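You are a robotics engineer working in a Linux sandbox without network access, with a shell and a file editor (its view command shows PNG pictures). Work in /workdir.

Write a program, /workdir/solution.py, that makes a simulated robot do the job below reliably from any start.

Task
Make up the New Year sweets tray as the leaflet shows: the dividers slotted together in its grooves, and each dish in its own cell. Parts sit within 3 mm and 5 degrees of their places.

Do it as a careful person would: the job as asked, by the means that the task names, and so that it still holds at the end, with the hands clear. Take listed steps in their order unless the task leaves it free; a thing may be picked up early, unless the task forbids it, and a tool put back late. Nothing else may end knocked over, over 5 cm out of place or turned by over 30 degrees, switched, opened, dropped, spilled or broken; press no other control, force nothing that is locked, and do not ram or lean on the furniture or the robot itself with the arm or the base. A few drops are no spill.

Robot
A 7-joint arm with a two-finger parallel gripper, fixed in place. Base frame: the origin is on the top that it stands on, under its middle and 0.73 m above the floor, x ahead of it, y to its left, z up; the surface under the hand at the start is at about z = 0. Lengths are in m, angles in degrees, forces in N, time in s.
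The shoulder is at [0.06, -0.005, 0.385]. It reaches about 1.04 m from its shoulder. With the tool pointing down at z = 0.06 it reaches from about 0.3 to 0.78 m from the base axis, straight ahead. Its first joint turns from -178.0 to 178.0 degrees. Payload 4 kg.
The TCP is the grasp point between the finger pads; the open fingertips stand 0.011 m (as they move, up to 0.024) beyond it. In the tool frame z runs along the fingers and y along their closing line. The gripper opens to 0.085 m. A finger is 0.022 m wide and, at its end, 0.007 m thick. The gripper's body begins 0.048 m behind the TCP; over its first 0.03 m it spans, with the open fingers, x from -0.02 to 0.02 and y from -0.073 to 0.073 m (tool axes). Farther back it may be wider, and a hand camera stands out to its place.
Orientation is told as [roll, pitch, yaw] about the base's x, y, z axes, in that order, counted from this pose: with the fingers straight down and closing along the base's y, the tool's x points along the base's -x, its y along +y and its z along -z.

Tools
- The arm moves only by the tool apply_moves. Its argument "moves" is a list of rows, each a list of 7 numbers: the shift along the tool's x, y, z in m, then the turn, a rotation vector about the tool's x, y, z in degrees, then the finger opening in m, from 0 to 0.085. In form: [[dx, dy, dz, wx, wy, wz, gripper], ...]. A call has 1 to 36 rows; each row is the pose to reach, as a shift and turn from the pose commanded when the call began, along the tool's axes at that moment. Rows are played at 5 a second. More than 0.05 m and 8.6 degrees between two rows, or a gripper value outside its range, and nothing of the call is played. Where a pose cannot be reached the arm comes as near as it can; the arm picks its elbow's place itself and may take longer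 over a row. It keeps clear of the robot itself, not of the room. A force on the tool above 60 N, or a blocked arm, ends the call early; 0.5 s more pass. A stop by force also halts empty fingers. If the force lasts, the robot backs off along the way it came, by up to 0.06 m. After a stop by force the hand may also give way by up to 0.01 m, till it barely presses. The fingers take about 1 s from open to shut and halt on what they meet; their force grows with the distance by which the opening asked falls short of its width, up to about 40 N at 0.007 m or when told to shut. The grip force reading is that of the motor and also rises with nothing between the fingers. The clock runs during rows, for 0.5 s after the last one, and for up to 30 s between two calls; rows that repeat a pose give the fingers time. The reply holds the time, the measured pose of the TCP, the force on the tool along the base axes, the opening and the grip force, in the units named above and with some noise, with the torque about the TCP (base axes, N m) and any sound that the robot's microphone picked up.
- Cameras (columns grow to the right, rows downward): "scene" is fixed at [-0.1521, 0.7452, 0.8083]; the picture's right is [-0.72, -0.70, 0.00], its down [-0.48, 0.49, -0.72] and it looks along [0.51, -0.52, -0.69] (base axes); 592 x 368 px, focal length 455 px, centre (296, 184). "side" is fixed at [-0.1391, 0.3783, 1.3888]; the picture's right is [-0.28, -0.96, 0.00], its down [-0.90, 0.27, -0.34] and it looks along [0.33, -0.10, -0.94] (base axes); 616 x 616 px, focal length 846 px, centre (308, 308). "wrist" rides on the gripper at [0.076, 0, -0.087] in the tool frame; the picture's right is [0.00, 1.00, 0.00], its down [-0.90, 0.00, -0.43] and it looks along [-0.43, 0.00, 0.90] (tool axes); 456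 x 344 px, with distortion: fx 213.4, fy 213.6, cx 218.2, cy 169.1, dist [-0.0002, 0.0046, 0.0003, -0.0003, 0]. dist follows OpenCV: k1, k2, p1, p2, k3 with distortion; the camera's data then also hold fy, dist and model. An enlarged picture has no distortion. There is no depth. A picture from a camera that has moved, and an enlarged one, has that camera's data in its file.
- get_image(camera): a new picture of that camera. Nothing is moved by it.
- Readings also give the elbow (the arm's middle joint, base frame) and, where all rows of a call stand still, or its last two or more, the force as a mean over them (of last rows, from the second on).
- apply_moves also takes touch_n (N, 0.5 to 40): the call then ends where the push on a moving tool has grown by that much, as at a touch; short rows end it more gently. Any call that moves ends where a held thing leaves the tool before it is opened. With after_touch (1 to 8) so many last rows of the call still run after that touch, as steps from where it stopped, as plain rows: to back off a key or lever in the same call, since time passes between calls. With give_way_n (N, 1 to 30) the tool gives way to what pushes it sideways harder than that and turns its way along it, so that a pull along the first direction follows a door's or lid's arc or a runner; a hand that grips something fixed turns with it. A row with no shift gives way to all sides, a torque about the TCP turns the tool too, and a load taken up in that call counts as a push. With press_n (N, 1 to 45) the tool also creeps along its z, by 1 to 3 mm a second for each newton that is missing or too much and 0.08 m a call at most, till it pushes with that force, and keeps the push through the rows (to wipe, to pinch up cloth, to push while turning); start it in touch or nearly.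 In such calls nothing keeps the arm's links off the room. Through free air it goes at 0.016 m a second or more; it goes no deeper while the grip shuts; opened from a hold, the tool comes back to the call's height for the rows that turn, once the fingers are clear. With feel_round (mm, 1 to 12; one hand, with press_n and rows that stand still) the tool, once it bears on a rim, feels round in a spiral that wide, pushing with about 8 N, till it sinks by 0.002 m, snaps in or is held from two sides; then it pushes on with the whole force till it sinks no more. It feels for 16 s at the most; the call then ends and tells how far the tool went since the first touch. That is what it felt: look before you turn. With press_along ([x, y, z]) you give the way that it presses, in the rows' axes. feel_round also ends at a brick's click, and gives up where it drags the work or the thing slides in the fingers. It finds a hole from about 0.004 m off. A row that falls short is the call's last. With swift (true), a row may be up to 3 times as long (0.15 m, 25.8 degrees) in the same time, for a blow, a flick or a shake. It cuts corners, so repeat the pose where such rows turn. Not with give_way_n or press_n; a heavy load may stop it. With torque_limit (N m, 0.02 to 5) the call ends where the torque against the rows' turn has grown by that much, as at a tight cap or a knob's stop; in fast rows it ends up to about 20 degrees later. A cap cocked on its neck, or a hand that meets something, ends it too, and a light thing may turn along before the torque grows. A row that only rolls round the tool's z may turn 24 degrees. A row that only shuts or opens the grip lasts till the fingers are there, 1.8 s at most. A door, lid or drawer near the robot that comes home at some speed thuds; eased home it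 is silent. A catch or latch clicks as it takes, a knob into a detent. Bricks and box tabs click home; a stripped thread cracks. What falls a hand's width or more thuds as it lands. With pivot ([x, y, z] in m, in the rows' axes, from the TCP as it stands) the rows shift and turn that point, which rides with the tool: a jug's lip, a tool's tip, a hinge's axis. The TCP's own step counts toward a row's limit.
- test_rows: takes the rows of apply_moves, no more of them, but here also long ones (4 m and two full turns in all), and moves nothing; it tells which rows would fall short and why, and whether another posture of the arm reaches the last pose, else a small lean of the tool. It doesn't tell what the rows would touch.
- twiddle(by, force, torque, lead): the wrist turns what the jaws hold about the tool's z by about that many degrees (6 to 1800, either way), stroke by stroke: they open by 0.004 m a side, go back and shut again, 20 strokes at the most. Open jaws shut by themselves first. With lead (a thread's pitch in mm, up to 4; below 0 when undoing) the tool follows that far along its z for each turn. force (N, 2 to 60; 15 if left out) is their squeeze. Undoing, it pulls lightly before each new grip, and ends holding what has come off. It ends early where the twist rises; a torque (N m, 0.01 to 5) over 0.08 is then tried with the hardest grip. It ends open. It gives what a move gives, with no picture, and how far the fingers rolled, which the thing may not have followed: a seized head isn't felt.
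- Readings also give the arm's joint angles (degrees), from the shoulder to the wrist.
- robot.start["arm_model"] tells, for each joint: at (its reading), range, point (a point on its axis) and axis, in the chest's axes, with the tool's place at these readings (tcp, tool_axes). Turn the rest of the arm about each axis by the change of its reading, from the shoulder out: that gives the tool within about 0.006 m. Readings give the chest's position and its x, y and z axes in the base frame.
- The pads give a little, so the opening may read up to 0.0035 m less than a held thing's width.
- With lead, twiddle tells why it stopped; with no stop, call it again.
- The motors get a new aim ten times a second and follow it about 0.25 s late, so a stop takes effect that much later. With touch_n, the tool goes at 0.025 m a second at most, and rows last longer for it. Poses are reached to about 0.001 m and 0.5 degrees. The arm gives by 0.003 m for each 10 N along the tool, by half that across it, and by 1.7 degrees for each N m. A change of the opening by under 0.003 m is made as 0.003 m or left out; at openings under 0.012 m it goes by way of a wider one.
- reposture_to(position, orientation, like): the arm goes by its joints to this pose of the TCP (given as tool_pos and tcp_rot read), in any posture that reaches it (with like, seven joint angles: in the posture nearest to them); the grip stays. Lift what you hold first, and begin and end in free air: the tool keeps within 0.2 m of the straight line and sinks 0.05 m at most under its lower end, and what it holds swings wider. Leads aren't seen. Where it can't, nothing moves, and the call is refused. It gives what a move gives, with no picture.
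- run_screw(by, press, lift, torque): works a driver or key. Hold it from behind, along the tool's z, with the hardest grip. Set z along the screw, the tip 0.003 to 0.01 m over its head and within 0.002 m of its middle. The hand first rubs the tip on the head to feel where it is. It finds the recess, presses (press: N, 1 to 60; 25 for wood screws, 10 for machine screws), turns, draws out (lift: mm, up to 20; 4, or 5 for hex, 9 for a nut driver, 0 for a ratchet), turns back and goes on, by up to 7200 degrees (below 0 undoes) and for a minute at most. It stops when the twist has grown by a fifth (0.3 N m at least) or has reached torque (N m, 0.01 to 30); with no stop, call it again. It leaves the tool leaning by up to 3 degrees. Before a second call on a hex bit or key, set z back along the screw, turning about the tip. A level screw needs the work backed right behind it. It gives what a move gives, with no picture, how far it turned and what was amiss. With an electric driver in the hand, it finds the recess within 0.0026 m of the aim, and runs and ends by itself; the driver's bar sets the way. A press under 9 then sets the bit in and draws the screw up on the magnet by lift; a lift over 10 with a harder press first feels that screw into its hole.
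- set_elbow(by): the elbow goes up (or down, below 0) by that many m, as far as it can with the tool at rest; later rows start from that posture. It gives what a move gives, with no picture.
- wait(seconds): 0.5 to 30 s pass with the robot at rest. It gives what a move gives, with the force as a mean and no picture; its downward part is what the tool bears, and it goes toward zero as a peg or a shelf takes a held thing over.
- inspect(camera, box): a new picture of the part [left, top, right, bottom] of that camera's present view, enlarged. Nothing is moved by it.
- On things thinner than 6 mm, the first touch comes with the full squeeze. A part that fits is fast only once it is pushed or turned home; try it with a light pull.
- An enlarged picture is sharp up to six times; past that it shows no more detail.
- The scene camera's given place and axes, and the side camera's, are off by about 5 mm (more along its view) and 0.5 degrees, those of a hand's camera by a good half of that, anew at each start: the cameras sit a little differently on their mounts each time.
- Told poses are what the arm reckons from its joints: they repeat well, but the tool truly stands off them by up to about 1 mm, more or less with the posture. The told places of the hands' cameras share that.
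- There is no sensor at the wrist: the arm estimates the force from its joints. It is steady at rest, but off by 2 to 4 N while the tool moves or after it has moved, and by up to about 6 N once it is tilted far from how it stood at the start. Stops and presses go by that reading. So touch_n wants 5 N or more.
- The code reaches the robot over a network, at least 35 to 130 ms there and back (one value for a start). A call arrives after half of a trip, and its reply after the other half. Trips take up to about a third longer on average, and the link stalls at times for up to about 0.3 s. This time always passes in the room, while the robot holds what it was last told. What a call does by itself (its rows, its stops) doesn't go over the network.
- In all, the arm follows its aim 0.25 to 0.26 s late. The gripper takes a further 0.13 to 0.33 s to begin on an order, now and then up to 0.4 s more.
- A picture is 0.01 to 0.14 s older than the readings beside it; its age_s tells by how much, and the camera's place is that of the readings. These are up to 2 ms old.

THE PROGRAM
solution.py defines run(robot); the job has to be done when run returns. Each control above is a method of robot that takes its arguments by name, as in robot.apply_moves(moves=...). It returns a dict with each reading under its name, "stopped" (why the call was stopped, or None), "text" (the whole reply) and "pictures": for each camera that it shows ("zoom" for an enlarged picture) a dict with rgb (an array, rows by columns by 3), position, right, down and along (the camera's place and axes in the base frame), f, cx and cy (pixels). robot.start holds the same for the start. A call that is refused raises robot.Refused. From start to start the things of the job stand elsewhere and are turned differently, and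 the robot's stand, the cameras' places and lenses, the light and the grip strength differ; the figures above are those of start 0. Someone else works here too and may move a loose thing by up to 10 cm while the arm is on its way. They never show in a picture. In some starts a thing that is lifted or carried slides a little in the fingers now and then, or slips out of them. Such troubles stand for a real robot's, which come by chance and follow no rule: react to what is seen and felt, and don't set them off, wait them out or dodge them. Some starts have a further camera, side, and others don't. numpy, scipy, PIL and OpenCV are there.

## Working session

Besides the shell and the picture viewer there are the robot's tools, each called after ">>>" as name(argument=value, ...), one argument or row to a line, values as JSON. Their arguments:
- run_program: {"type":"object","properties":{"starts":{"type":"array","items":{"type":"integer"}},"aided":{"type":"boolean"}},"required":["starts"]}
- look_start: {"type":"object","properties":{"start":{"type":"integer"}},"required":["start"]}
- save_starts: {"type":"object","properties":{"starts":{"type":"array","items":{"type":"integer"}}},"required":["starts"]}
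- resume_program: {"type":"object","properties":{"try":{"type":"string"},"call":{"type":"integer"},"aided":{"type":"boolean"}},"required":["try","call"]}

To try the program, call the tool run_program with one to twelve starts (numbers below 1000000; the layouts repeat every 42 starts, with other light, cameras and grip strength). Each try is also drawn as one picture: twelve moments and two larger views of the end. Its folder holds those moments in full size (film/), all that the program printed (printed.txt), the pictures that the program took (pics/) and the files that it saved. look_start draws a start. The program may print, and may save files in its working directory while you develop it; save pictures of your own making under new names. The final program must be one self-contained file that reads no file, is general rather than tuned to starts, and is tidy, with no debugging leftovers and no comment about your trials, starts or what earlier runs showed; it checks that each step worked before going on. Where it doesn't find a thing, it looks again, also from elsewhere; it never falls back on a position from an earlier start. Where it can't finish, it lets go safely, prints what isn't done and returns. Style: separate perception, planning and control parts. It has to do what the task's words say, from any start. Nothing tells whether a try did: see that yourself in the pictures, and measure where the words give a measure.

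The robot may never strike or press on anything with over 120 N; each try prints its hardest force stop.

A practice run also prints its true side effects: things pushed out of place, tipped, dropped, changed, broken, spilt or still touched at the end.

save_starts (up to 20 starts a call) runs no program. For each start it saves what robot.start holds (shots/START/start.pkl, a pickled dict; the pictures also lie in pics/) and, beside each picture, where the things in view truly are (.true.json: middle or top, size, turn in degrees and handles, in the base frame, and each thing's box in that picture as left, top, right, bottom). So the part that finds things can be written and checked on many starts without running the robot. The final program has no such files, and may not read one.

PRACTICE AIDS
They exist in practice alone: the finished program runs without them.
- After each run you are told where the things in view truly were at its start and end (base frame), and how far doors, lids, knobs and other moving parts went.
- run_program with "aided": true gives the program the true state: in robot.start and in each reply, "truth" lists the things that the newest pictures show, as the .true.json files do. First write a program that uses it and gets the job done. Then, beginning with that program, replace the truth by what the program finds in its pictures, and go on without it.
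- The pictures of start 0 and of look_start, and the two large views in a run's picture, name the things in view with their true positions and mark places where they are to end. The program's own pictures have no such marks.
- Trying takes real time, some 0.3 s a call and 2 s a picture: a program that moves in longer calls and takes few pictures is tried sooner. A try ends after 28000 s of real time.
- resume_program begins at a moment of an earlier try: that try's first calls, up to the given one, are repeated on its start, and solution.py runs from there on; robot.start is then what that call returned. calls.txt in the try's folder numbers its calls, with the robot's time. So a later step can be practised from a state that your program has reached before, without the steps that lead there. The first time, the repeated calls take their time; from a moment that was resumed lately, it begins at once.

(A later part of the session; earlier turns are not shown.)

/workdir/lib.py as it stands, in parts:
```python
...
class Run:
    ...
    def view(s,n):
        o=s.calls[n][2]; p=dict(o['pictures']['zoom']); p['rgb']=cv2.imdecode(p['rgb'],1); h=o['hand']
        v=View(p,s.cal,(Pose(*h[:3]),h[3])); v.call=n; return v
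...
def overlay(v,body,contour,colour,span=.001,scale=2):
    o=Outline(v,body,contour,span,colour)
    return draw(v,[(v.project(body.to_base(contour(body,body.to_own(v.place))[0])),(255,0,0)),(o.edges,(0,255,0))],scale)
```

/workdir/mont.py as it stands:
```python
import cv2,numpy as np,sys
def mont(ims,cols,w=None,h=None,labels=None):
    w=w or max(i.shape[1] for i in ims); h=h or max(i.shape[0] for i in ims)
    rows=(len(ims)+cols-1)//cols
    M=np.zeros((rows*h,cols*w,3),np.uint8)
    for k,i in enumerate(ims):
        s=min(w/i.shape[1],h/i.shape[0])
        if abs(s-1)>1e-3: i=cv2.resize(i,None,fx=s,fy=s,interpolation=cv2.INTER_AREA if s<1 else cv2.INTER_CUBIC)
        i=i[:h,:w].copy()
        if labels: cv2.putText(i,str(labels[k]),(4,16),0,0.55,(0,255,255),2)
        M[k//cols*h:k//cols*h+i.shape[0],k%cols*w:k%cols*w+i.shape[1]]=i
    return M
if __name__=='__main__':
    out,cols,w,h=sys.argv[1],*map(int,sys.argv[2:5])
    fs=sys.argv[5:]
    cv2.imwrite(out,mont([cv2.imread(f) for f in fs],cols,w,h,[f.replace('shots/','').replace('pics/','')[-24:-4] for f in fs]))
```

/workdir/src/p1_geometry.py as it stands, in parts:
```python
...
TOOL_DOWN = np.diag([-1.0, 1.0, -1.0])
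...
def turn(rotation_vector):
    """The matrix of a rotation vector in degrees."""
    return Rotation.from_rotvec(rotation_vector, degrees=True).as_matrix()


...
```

```bash
cd /workdir && grep -E "^>> (seat|level|place|move)|fit|spot|misfit|TOUCH|!!" runs/016_start3/log.txt | cut -c1-170 | sed -n '8,200p'
```

```text
>> seat_divider 0
   fit pick_divider red share 1.00 d[-0.3 -1.3 0.0] [439.7 246.7 31.0] y-89.50 t0.0@0 err[-0.3 1.7 0.0] true y-90 t0
   fit measure_held_divider red share 1.00 d[0.3 -1.2 -0.0] [438.4 246.7 89.0] y-89.29 t0.4@14 err[-0.6 1.7 -0.0] true y-90 t0
   fit fit_tray black share 0.96 d[0.0 -0.5 0.0] [312.8 246.3 33.0] y0.53 t0.0@0 err[-0.2 1.3 0.0] true y-90 t0
   fit measure_held_divider red share 0.97 d[0.4 0.1 -0.0] [313.0 246.1 138.9] y-89.26 t0.1@-90 err[-1.0 1.1 -0.1] true y-90 t0
misfit 0.59 [312.4 246.5 71.8] y-89.36 t0.2@117 err[-1.6 1.5 -0.2] true y-90 t0
misfit 0.90 [312.5 245.3 72.1] y-89.36 t0.3@-71 err[-1.5 1.3 0.1] true y-90 t0
misfit 0.29 [312.7 246.3 71.5] y-89.36 t0.2@117 err[-1.3 1.3 0.5] true y-90 t0
>> seat_divider 1
   fit pick_divider red share 0.88 d[2.9 -2.3 0.0] [370.9 25.7 31.0] y0.51 t0.0@0 err[0.9 0.7 0.0] true y0 t0
   fit measure_held_divider red share 1.00 d[-0.8 0.8 -0.0] [369.8 26.5 90.0] y0.94 t0.0@-90 err[-0.2 0.5 0.0] true y1 t1
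   fit fit_tray black share 0.97 d[0.0 0.3 0.0] [312.8 246.6 33.0] y0.49 t0.0@0 err[-0.2 1.6 0.0] true y-90 t0
   fit measure_held_divider red share 1.00 d[-0.4 0.2 0.0] [312.8 283.5 140.1] y0.29 t0.4@-104 err[-1.2 1.5 0.1] true y0 t0
misfit 0.92 [312.6 284.7 72.1] y0.79 t0.3@135 err[-1.4 1.7 0.1] true y0 t1
misfit 0.62 [312.5 283.7 72.3] y0.29 t0.4@-27 err[-0.5 1.7 0.3] true y0 t1
misfit 0.46 [312.7 283.8 72.5] y0.29 t0.4@-124 err[-1.3 1.8 0.5] true y0 t0
>> seat_divider 2
   fit pick_divider red share 0.91 d[2.5 1.1 0.0] [370.5 -34.9 31.0] y0.53 t0.0@0 err[0.5 0.1 0.0] true y0 t0
   fit measure_held_divider red share 1.00 d[0.4 1.0 -0.0] [371.8 -34.4 89.7] y0.86 t0.0@-21 err[0.8 0.6 -0.3] true y0 t0
   fit fit_tray black share 0.96 d[-0.5 -0.4 0.0] [312.4 246.2 33.0] y0.45 t0.0@0 err[-0.6 1.2 0.0] true y-90 t0
   fit measure_held_divider red share 1.00 d[-1.5 -0.2 0.0] [311.6 209.8 140.2] y0.32 t0.3@-18 err[-1.4 1.8 0.2] true y0 t0
misfit 0.47 [312.5 208.2 72.0] y0.42 t0.1@-180 err[-0.5 1.2 0.0] true y0 t0
#83 t129 n13T [297.3 208.3 59.7] [0.2,-0.2,-179.9] F[0,-1,3] w4.8/29 stopped in row 13: TOUCH short[313,208,39]y0
>> place_dish yellow 0
   spot yellow [428.8 531.7 34.0] y0.00 t0.0@0 err[-1.2 1.7 0.0] true y-90 t0
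>> move_dish yellow 0
   fit move_dish yellow share 0.90 d[-0.4 -0.8 0.0] [428.5 530.9 34.0] y0.00 t0.0@0 err[-1.5 0.9 0.0] true y-90 t0
   fit move_dish yellow share 1.00 d[0.4 -0.9 -0.6] [428.2 531.5 84.5] y0.00 t0.2@-135 err[-1.8 1.5 0.5] true y-90 t0
   fit move_dish yellow share 0.76 d[-4.6 -1.1 4.5] [344.5 319.6 96.5] y0.54 t3.7@42 err[-5.5 -1.4 -4.5] true y-89 t0
   fit fit_tray black share 0.40 d[1.5 0.0 0.0] [313.8 246.2 33.0] y0.69 t0.0@0 err[0.8 1.2 0.0] true y-90 t0
   spot yellow [354.8 324.4 46.0] y0.00 t0.0@0 err[-1.2 1.4 0.0] true y-90 t0
>> move_dish yellow 0
   fit move_dish yellow share 0.96 d[-0.3 -0.1 0.0] [354.5 324.3 46.0] y0.00 t0.0@0 err[-1.5 1.3 0.0] true y-90 t0
   fit move_dish yellow share 0.97 d[-0.1 -2.0 -0.4] [353.0 325.9 96.4] y0.10 t0.2@-135 err[-1.0 0.9 0.4] true y-89 t0
   fit move_dish yellow share 1.00 d[-0.1 0.1 0.1] [353.0 325.8 96.3] y0.10 t0.2@-135 err[-1.0 0.8 0.3] true y-89 t0
   fit fit_tray black share 0.00 d[0.0 0.0 0.0] [313.8 246.2 33.0] y0.69 t0.0@0 err[0.8 1.2 0.0] true y-90 t0
#123 t187 n14T [350.9 319.8 72.8] [-0.2,9.9,-134.2] F[-1,0,3] w55.6/25 stopped in row 14: TOUCH yello[352,321,46]y-88
   spot yellow [351.1 322.1 46.0] y0.00 t0.0@0 err[-0.9 1.1 0.0] true y-88 t0
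>> place_dish green 1
   spot green [356.6 -94.7 34.0] y0.00 t0.0@0 err[-0.4 0.3 0.0] true y-54 t0
>> move_dish green 1
   fit move_dish green share 0.95 d[-0.4 -0.2 0.0] [356.3 -94.9 34.0] y0.00 t0.0@0 err[-0.7 0.1 0.0] true y-54 t0
   fit move_dish green share 0.92 d[2.0 -0.5 -2.6] [358.4 -94.9 86.2] y0.01 t1.7@-8 err[1.4 0.1 2.2] true y-53 t0
   fit move_dish green share 0.56 d[-8.5 -0.9 9.8] [344.7 242.7 91.7] y61.12 t10.7@48 err[-5.3 -4.3 -7.3] true y7 t1
   fit fit_tray black share 1.00 d[-0.4 -0.4 0.0] [313.5 245.7 33.0] y0.60 t0.0@0 err[0.5 0.7 0.0] true y-90 t0
   spot green [357.1 253.3 46.0] y0.00 t0.0@0 err[-0.9 1.3 0.0] true y9 t0
>> move_dish green 1
   fit move_dish green share 0.97 d[-0.7 -0.5 0.0] [356.5 252.9 46.0] y0.00 t0.0@0 err[-1.5 0.9 0.0] true y9 t0
   fit move_dish green share 0.97 d[0.1 -1.5 -0.5] [354.8 253.7 95.4] y0.07 t0.4@-165 err[-1.2 0.7 0.4] true y11 t1
   fit move_dish green share 0.97 d[-0.0 -0.0 0.1] [354.8 253.7 95.3] y0.07 t0.3@-172 err[-1.2 0.7 0.3] true y11 t1
   fit fit_tray black share 1.00 d[-0.2 -0.7 0.0] [313.3 245.1 33.0] y0.63 t0.0@0 err[0.3 0.1 0.0] true y-90 t0
#168 t256 n14T [350.6 243.1 73.6] [0.1,9.4,-134.5] F[0,-2,3] w54.4/30 stopped in row 14: TOUCH green[351,244,46]y12t1
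   spot green [350.6 244.8 46.0] y0.00 t0.0@0 err[-0.4 0.8 0.0] true y12 t0
>> place_dish white 2
   spot white [339.0 441.6 34.0] y0.00 t0.0@0 err[-1.0 1.6 0.0] true y-90 t0
>> move_dish white 2
   fit move_dish white share 0.98 d[-0.4 -0.6 0.0] [338.6 441.0 34.0] y0.00 t0.0@0 err[-1.4 1.0 0.0] true y-90 t0
   fit move_dish white share 0.95 d[0.1 -1.1 -0.6] [338.1 442.1 84.5] y0.00 t0.3@-135 err[-1.9 1.1 0.5] true y-90 t0
   fit move_dish white share 1.00 d[0.3 0.2 -0.2] [349.7 171.5 101.1] y0.60 t0.5@-122 err[-0.3 0.5 0.1] true y-89 t0
   fit fit_tray black share 0.60 d[-0.8 0.7 0.0] [312.5 245.7 33.0] y0.37 t0.0@0 err[-0.5 0.7 0.0] true y-90 t0
#194 t295 n14T [350.6 170.1 72.4] [0.3,-0.6,-134.8] F[0,-1,3] w55.6/25 stopped in row 14: TOUCH white[351,170,46]y-90
   spot white [350.3 171.3 46.0] y0.00 t0.0@0 err[-0.7 1.3 0.0] true y-90 t0
>> place_dish blue 3
   spot blue [345.6 651.7 34.0] y0.00 t0.0@0 err[-1.4 1.7 0.0] true y80 t0
>> move_dish blue 3
   fit move_dish blue share 0.98 d[-0.0 -0.5 0.0] [345.6 651.2 34.0] y0.00 t0.0@0 err[-1.4 1.2 0.0] true y80 t0
   fit move_dish blue share 1.00 d[0.0 -1.8 -0.4] [344.0 651.7 83.9] y0.00 t0.3@-120 err[-2.0 0.7 0.9] true y80 t0
   fit move_dish blue share 0.97 d[0.1 0.1 -0.2] [272.7 321.6 101.9] y-14.80 t0.5@-45 err[-1.3 1.6 -0.1] true y65 t0
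   fit fit_tray black share 0.70 d[0.5 0.2 0.0] [313.0 246.0 33.0] y0.42 t0.0@0 err[0.0 1.0 0.0] true y-90 t0
   spot blue [275.6 320.8 46.0] y0.00 t0.0@0 err[-0.4 1.8 0.0] true y65 t0
>> place_dish pink 4
   spot pink [413.3 444.5 34.0] y0.00 t0.0@0 err[-2.7 2.5 0.0] true y93 t0
>> move_dish pink 4
   fit move_dish pink share 0.40 d[2.9 0.3 0.0] [416.2 444.8 34.0] y0.00 t0.0@0 err[0.2 2.8 0.0] true y93 t0
   fit move_dish pink share 0.73 d[-5.1 -1.0 4.4] [411.5 442.3 79.0] y-0.07 t4.0@45 err[-3.5 -0.7 -4.0] true y93 t0
   fit move_dish pink share 0.73 d[-0.1 -0.2 0.0] [270.5 243.0 97.4] y-0.09 t4.4@48 err[-2.5 -1.0 -4.6] true y93 t1
   fit fit_tray black share 0.81 d[-0.5 0.2 0.0] [312.5 246.2 33.0] y0.47 t0.0@0 err[-0.5 1.2 0.0] true y-90 t0
   spot pink [275.7 250.0 46.0] y0.00 t0.0@0 err[-2.3 2.0 0.0] true y95 t0
>> place_dish purple 5
   spot purple [323.0 548.6 34.0] y0.00 t0.0@0 err[-1.0 1.6 0.0] true y6 t0
>> move_dish purple 5
   fit move_dish purple share 0.98 d[-0.4 -0.3 0.0] [322.6 548.3 34.0] y0.00 t0.0@0 err[-1.4 1.3 0.0] true y6 t0
   fit move_dish purple share 1.00 d[-0.9 -2.7 -0.7] [320.6 549.2 84.1] y-0.00 t0.2@-144 err[-1.4 1.2 0.1] true y5 t0
   fit move_dish purple share 0.95 d[-0.4 0.2 0.0] [275.1 170.9 102.3] y-14.00 t0.4@113 err[-0.9 0.9 0.3] true y-9 t1
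   fit fit_tray black share 0.76 d[-0.6 0.1 0.0] [311.9 246.3 33.0] y0.53 t0.0@0 err[-1.1 1.3 0.0] true y-90 t0
#272 t412 n14T [277.0 170.7 72.3] [-0.1,-0.2,-134.6] F[-1,0,3] w54.7/30 stopped in row 14: TOUCH purpl[276,170,46]y-9
   spot purple [276.0 171.6 46.0] y0.00 t0.0@0 err[-0.0 1.6 0.0] true y-9 t0
```

```bash
cd /workdir && python3 -c "
exec(open('lib.py').read())
R=Run('016_start3')
F=[f for f in R.fits if f[0]=='move_dish' and f[4][2]>0]
ims=[];L=[]
for f in F[:2]+F[4:6]+F[8:]:
    v=R.view(f[1][0]); ims.append(overlay(v,f[7],dish_contour,f[3])); L.append('%d %.2f'%(f[1][0],f[8]))
cv2.imwrite('v/a.png',mont(ims,4,500,380,L))
"
```

```text
(no output)
```

View /workdir/v/a.png

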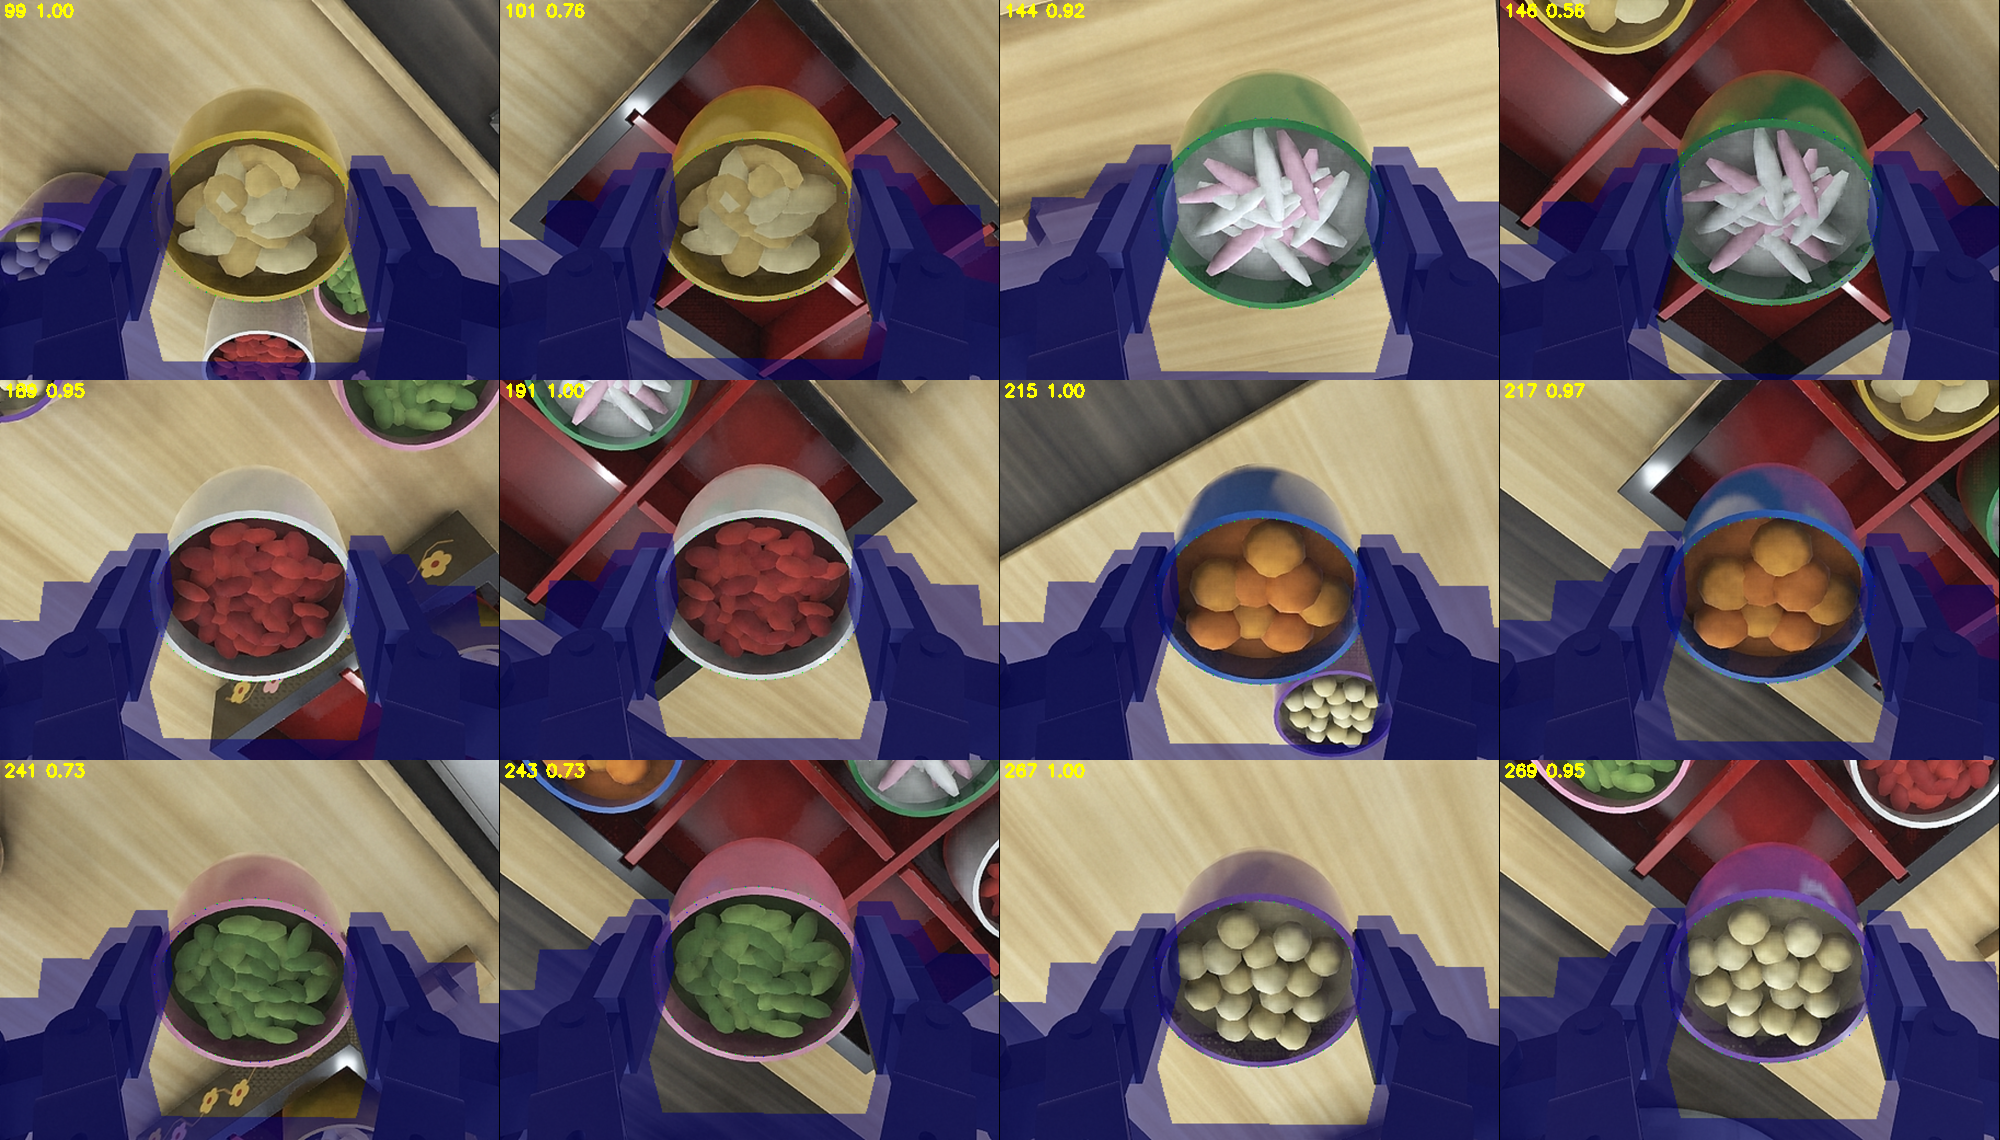

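```bash
cd /workdir && python3 -c "
exec(open('lib.py').read())
R=Run('016_start4')
F=[f for f in R.fits if f[0]=='measure_held_divider']
ims=[];L=[]
for f in F[:4]:
    v=R.view(f[1][0]); ims.append(overlay(v,f[2],divider_contour,f[3],.003)); L.append('%d %.2f'%(f[1][0],f[8]))
for f in F[:4]:
    v=R.view(f[1][0]+1); ims.append(overlay(v,f[2],divider_contour,f[3],.003)); L.append('%d'%(f[1][0]+1))
cv2.imwrite('v/a.png',mont(ims,4,500,380,L))
print(R.cal.grey,R.cal.mount*1e3)
"
```

```text
[ 0.05 -0.03  5.05] [ 1.55  2.69  8.36  0.66 -1.13  6.71]
```

View /workdir/v/a.png

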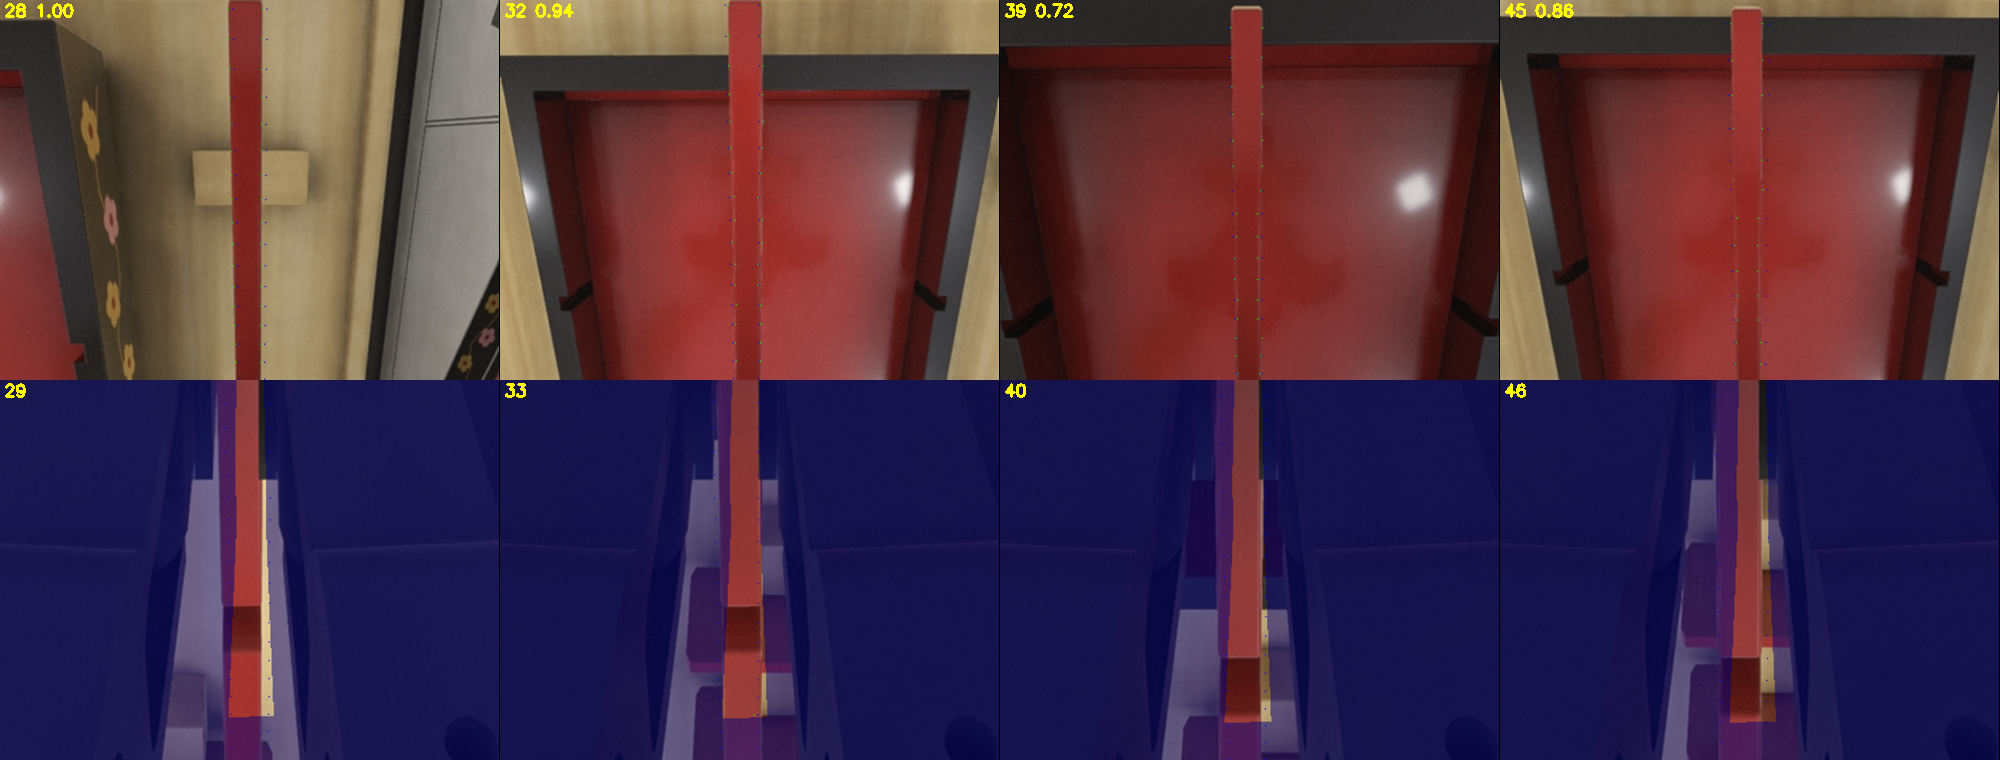

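```bash
cd /workdir && cat > t11.py <<'EOF'
exec(open('lib.py').read())
R=Run(sys.argv[1])
def meas(o): return np.array(o['tool_pos']),Rotation.from_euler('xyz',o['tcp_rot'],degrees=True).as_matrix()@TOOL_DOWN
p,A=meas(R.calls[0][2])
for n,(name,k,o) in enumerate(R.calls[:int(sys.argv[2])]):
    if name!='apply_moves': continue
    r=np.array(k['moves'][-1]); p0=p; p=p+A@r[:3]; A=A@turn(r[3:6]); q,B=meas(o)
    print(n,'move',(p-p0)*1e3,'err',(q-p)*1e3,Rotation.from_matrix(B@A.T).as_rotvec(degrees=True),'STOP' if o['stopped'] else '')
    if o['stopped']: p=q
EOF
python3 t11.py 016_start3 85 | sed -n '11,70p'
```

```text
20 move [   3.6  -249.44    0.9 ] err [-0.22 -0.12 -0.05] [0.07 0.21 0.09] 
22 move [  74.44  321.65 -112.3 ] err [-0.06  0.13 -0.25] [-0.23  0.01 -0.11] 
24 move [ -1.56  -1.   -62.7 ] err [-0.19 -0.27 -0.64] [-0.14  0.11  0.19] 
25 move [  0.19   0.22 -34.6 ] err [ 0.22 -0.19 -0.15] [ 0.07 -0.19 -0.01] 
26 move [0. 0. 0.] err [ 0.32 -0.29 -0.35] [ 0.07 -0.19 -0.21] 
27 move [ 0.19  0.07 57.7 ] err [ 0.12 -0.06 -0.15] [-0.04  0.21 -0.01] 
30 move [-125.84    0.06   49.34] err [ 0.36 -0.41  0.51] [0.06 0.21 0.14] 
34 move [  0.08   0.23 -53.9 ] err [0.08 0.06 0.11] [ 0.16  0.11 -0.05] 
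35 move [  0.11  -0.45 -12.6 ] err [-0.43  0.31 -0.19] [-0.04  0.01  0.05] 
36 move [ 0.48 -0.22 13.3 ] err [0.29 0.73 0.31] [-0.14 -0.09  0.16] 
37 move [ -0.74  -0.38 -13.5 ] err [ 0.03 -0.39  0.51] [0.16 0.01 0.26] 
38 move [ 0.29  1.12 12.8 ] err [-0.06 -0.11  0.42] [-0.04 -0.09 -0.13] 
39 move [  0.06  -0.31 -12.9 ] err [-0.23 -0.11 -0.18] [-0.24 -0.19 -0.03] 
41 move [  0.07   0.13 -34.4 ] err [-0.6   0.37  1.62] [-0.04 -0.09 -0.02] 
42 move [0. 0. 0.] err [0.2  0.37 0.02] [ 0.06 -0.09 -0.02] 
43 move [  0.16   0.11 101.5 ] err [ 0.54 -0.35  0.92] [ 0.06 -0.09 -0.02] 
45 move [  36.87 -240.6   -10.69] err [-0.32 -0.15  0.31] [ 0.16 -0.09 -0.02] 
47 move [  3.57  -2.8  -62.6 ] err [0.01 0.06 0.41] [0.16 0.11 0.07] 
48 move [ -0.16  -0.12 -35.1 ] err [0.27 0.38 0.11] [0.16 0.31 0.15] 
49 move [0. 0. 0.] err [0.07 0.28 0.11] [-0.34  0.1   0.05] 
50 move [-0.11 -0.34 58.3 ] err [-0.12  0.62  0.81] [-0.34  0.1   0.15] 
53 move [-56.75 257.26  50.72] err [-0.08  0.16  0.19] [ 0.06  0.01 -0.04] 
57 move [ -0.19   0.67 -55.1 ] err [ 0.01 -0.4  -0.01] [ 0.26  0.01 -0.24] 
58 move [ -0.1    0.57 -12.8 ] err [0.01 0.23 0.1 ] [ 0.06 -0.2   0.06] 
59 move [ 0.05 -0.56 12.9 ] err [-0.14  0.49 -0.31] [-0.14 -0.1  -0.04] 
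60 move [  0.09  -0.24 -12.6 ] err [-0.02  0.03  0.1 ] [ 0.06  0.3  -0.25] 
61 move [-0.16  0.44 12.6 ] err [-0.06  0.49 -0.1 ] [-0.04  0.    0.05] 
62 move [  0.11  -0.47 -12.8 ] err [0.03 0.16 0.3 ] [ 0.26 -0.2  -0.15] 
64 move [ -0.22   0.16 -35.4 ] err [0.45 0.6  2.5 ] [ 0.06 -0.1  -0.05] 
65 move [0. 0. 0.] err [0.35 0.6  2.4 ] [ 0.06 -0.1  -0.05] 
66 move [  0.17   0.11 100.2 ] err [ 0.08 -0.51 -0.1 ] [ 0.16 -0.1  -0.05] 
68 move [  54.36 -319.31   -6.68] err [-0.48 -0.2   0.18] [ 0.06 -0.    0.05] 
70 move [  2.81   1.39 -64.1 ] err [-0.4   0.21  0.38] [-0.04 -0.1   0.03] 
71 move [ -0.15  -0.32 -35.2 ] err [-0.45  0.33  0.08] [-0.14 -0.2   0.  ] 
72 move [0. 0. 0.] err [-0.55  0.23  0.08] [-0.14 -0.2   0.  ] 
73 move [ 0.21 -0.14 58.3 ] err [ 0.14 -0.13  0.48] [-0.14 -0.2   0.  ] 
76 move [-58.44 243.51  50.4 ] err [-0.02  0.97  0.68] [-0.04  0.1  -0.13] 
80 move [  1.02  -1.14 -55.3 ] err [0.26 0.2  0.18] [ 0.06 -0.1  -0.16] 
81 move [ -0.4    0.71 -12.5 ] err [ 0.06 -0.2   0.18] [ 0.06 -0.2  -0.19] 
83 move [  0.1    0.38 -35.  ] err [-0.05  0.21  2.18] [-0.04  0.1  -0.22] STOP
84 move [0. 0. 0.] err [0. 0. 0.] [-0.04  0.1  -0.22] 
```

```bash
cd /workdir && ls && cat build.sh && wc -l src/*.py && cat src/p0_header.py src/p1_geometry.py
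```

```text
__pycache__
base.py
build.sh
dev.py
dumptruth.py
e1.py
e2.py
e3.py
e4.py
e5.py
e6.py
lib.py
mont.py
pics
probe.py
runs
shots
solution.py
src
start0
t1.py
t10.py
t11.py
t2.py
t3.py
t4.py
t5.py
t6.py
t7.py
t8.py
t9.py
tr.py
v
#!/bin/sh
cd /workdir
if [ "$1" = final ]; then cat src/p*.py > solution.py; else cat src/p*.py dev.py > solution.py; fi
python3 -m py_compile solution.py && wc -l solution.py
   36 src/p0_header.py
  190 src/p1_geometry.py
  231 src/p2a_camera.py
  190 src/p2b_things.py
  109 src/p2c_dishes.py
  217 src/p3_planning.py
  100 src/p4_control.py
  231 src/p5_job.py
 1304 total
"""Makes up the New Year sweets tray as its leaflet shows."""

import itertools
from dataclasses import dataclass, field

import cv2
import numpy as np
from scipy import ndimage
from scipy.optimize import least_squares, linear_sum_assignment
from scipy.spatial.transform import Rotation

# The robot (m, degrees).
SHOULDER = np.array([0.06, 0.0, 0.385])
UPPER_ARM, FOREARM, TOOL_LENGTH = 0.421, 0.314, 0.31
MID_TWIST = -178.0  # the tool's yaw, counted from the arm's bearing, with the last joint centred
FULL_OPENING = 0.085
NEAREST_WRIST, FARTHEST_WRIST = 0.252, 0.715  # from the shoulder
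CAMERA_PLACE = np.array([0.076, 0.0, -0.087])

# The kit (m). Heights count from the table.
BOARD_SIZE = np.array([0.32, 0.86])
BOARD_TOP, BOARD_LIP = 0.012, 0.026
TRAY_SIZE = np.array([0.165, 0.24])
TRAY_WALL, TRAY_FLOOR, TRAY_RIM = 0.010, 0.024, 0.054
CELL_PITCH = 0.075
CELLS = CELL_PITCH * np.array([(x, y, 0) for x in (0.5, -0.5) for y in (1, 0, -1)])  # far row first, from the left
LONG, SHORT = 0.227, 0.152
DIVIDER_THICKNESS, DIVIDER_HEIGHT, DIVIDER_CHAMFER = 0.005, 0.030, 0.0015
RACK_FLOOR, RACK_HEIGHT = 0.004, 0.014
DISH_RADIUS, DISH_HEIGHT, DISH_WALL = 0.028, 0.044, 0.002
DISH_PROFILE = ((0.028, 0.022), (0.0273, -0.014), (0.022, -0.022))  # radius at height over the middle
LEAFLET_SIZE, LEAFLET_SLOPE = np.array([0.323, 0.42, 0.01]), 55.0
PANEL_SIZE = np.array([0.094, 0.139])  # the leaflet's drawing of the tray from above
PANEL_PLACE = np.array([-0.093, -0.126, 0.0])  # from the leaflet's middle: up its slope, and to the left


# ----------------------------------------------------------------------------
# Geometry
# ----------------------------------------------------------------------------

UP = np.array([0.0, 0.0, 1.0])
TOOL_DOWN = np.diag([-1.0, 1.0, -1.0])


def unit(vector):
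    vector = np.asarray(vector, float)
    return vector / np.maximum(np.linalg.norm(vector, axis=-1, keepdims=True), 1e-12)


def turn(rotation_vector):
    """The matrix of a rotation vector in degrees."""
    return Rotation.from_rotvec(rotation_vector, degrees=True).as_matrix()


def turn_between(start, end):
    """The shortest rotation vector, in degrees, that takes one direction to another."""
    axis = np.cross(start, end)
    angle = np.degrees(np.arctan2(np.linalg.norm(axis), np.dot(start, end)))
    return unit(axis) * angle


def angle_between(start, end):
    return float(np.linalg.norm(turn_between(start, end)))


def heading(degrees):
    """The level direction at this angle from the base's x axis."""
    return np.array([np.cos(np.radians(degrees)), np.sin(np.radians(degrees)), 0.0])


def bearing(vector):
    """The angle of a vector about the vertical, in degrees."""
    return float(np.degrees(np.arctan2(vector[1], vector[0])))


def wrapped(angle, about=0.0, period=360.0):
    """The equivalent of an angle that lies nearest to another."""
    return about + (angle - about + period / 2) % period - period / 2


def level(point, height):
    return np.array([point[0], point[1], height])


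def gap(first, second):
    """The level distance between two points."""
    return float(np.hypot(first[0] - second[0], first[1] - second[1]))


class Pose:
    """A pose of the tool: the TCP's place, a yaw that counts whole turns, and a lean."""

    def __init__(self, place, yaw, lean=(0.0, 0.0, 0.0)):
        self.place = np.array(place, float)
        self.yaw = float(yaw)
        self.lean = np.array(lean, float)
        self.axes = turn(self.lean) @ turn(UP * self.yaw) @ TOOL_DOWN

    @classmethod
    def from_axes(cls, place, axes, twist=0.0):
        """The pose with these axes that winds the wrist nearest to the given twist."""
        lean = turn_between(-UP, axes[:, 2])
        pose = cls(place, bearing((turn(-lean) @ axes @ TOOL_DOWN)[:, 0]), lean)
        return cls(place, pose.yaw - pose.twist + wrapped(pose.twist, twist), lean)

    @property
    def tilt(self):
        return float(np.linalg.norm(self.lean))

    @property
    def reach(self):
        """The way from the shoulder to the wrist."""
        return self.place - TOOL_LENGTH * self.axes[:, 2] - SHOULDER

    @property
    def twist(self):
        """About how far the wrist's joints are wound from their middle."""
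        return self.yaw - bearing(self.reach) - MID_TWIST

    def at(self, place):
        return Pose(place, self.yaw, self.lean)

    def shifted(self, shift):
        return self.at(self.place + shift)

    def backed(self, distance):
        return self.shifted(-distance * self.axes[:, 2])

    def at_height(self, height):
        return self.at(level(self.place, height))

    def toward(self, other, share):
        return Pose(self.place + share * (other.place - self.place),
                    self.yaw + share * (other.yaw - self.yaw),
                    self.lean + share * (other.lean - self.lean))

    def swing_to(self, other):
        """A bound on the angle that the tool turns through on the way to another pose."""
        return abs(other.yaw - self.yaw) + float(np.linalg.norm(other.lean - self.lean))

    def to_base(self, points):
        return self.place + np.asarray(points) @ self.axes.T

    def to_tool(self, points):
        return (np.asarray(points) - self.place) @ self.axes


def fingertip(opening):
    """How far the fingertips stand beyond the TCP; they swing forward on a link as they shut."""
    return 0.011 + np.sqrt(0.0572 ** 2 - (opening / 2 - 0.0053) ** 2) - 0.0434


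@dataclass
class Body:
    """A rigid thing: its middle, its own axes as columns, and its extent along them."""
    centre: np.ndarray
    axes: np.ndarray
    size: np.ndarray

    @classmethod
    def standing(cls, centre, yaw, size):
        return cls(np.array(centre, float), turn(UP * yaw), np.array(size, float))

    @property
    def yaw(self):
        return bearing(self.axes[:, 0])

    @property
    def up(self):
        return self.axes[:, 2]

    @property
    def tilt(self):
        return angle_between(self.up, UP)

    def to_base(self, points):
        return self.centre + np.asarray(points) @ self.axes.T

    def to_own(self, points):
        return (np.asarray(points) - self.centre) @ self.axes

    def moved(self, shift, rotation=np.eye(3)):
        """The body shifted, and turned about its middle, along the base's axes."""
        return Body(self.centre + shift, rotation @ self.axes, self.size)

    def carried(self, start, end):
        """Where the body goes when the tool that holds it moves from one pose to another."""
        return Body(end.to_base(start.to_tool(self.centre)), end.axes @ start.axes.T @ self.axes, self.size)

    def box_distance(self, points):
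        beyond = np.abs(self.to_own(points)) - self.size / 2
        return np.linalg.norm(np.maximum(beyond, 0), axis=-1) + np.minimum(beyond.max(axis=-1), 0)

    def cylinder_distance(self, points):
        own = self.to_own(points)
        beyond = np.stack([np.hypot(own[..., 0], own[..., 1]), np.abs(own[..., 2])], axis=-1) - self.size[1:] / 2
        return np.linalg.norm(np.maximum(beyond, 0), axis=-1) + np.minimum(beyond.max(axis=-1), 0)


def dish_at(centre, up=UP):
    """A dish with its mouth facing along up."""
    return Body(np.array(centre, float), turn(turn_between(UP, unit(up))),
                np.array([2 * DISH_RADIUS, 2 * DISH_RADIUS, DISH_HEIGHT]))


def circle(radius, height, count=48):
    angles = np.arange(count) * 2 * np.pi / count
    return np.stack([radius * np.cos(angles), radius * np.sin(angles), np.full(count, height)], axis=1)


def hand_parts(opening):
    """The gripper as tapered blocks in the tool frame, each an array of 2 x 2 x 2 corners."""
    half, tip = opening / 2, fingertip(opening)

    def block(half_width, front, back):
        return np.array([[[(x, y, z) for x in (-half_width, half_width)] for y in (inner, outer)]
                         for inner, outer, z in (front, back)])

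    finger = [block(0.011, (half, half + 0.007, tip), (half, half + 0.007, tip - 0.038)),
              block(0.008, (half, half + 0.0135, tip - 0.005), (half, half + 0.0145, tip - 0.040)),
              block(0.0195, (half, half + 0.016, tip - 0.037), (0.004, 0.024, -0.075)),
              block(0.014, (half + 0.01, half + 0.034, tip - 0.043), (0.02, 0.073, -0.075))]
    palm = block(0.018, (-0.02, 0.02, -0.052), (-0.045, 0.045, -0.078))
    return finger + [part * [1, -1, 1] for part in finger] + [palm]
```

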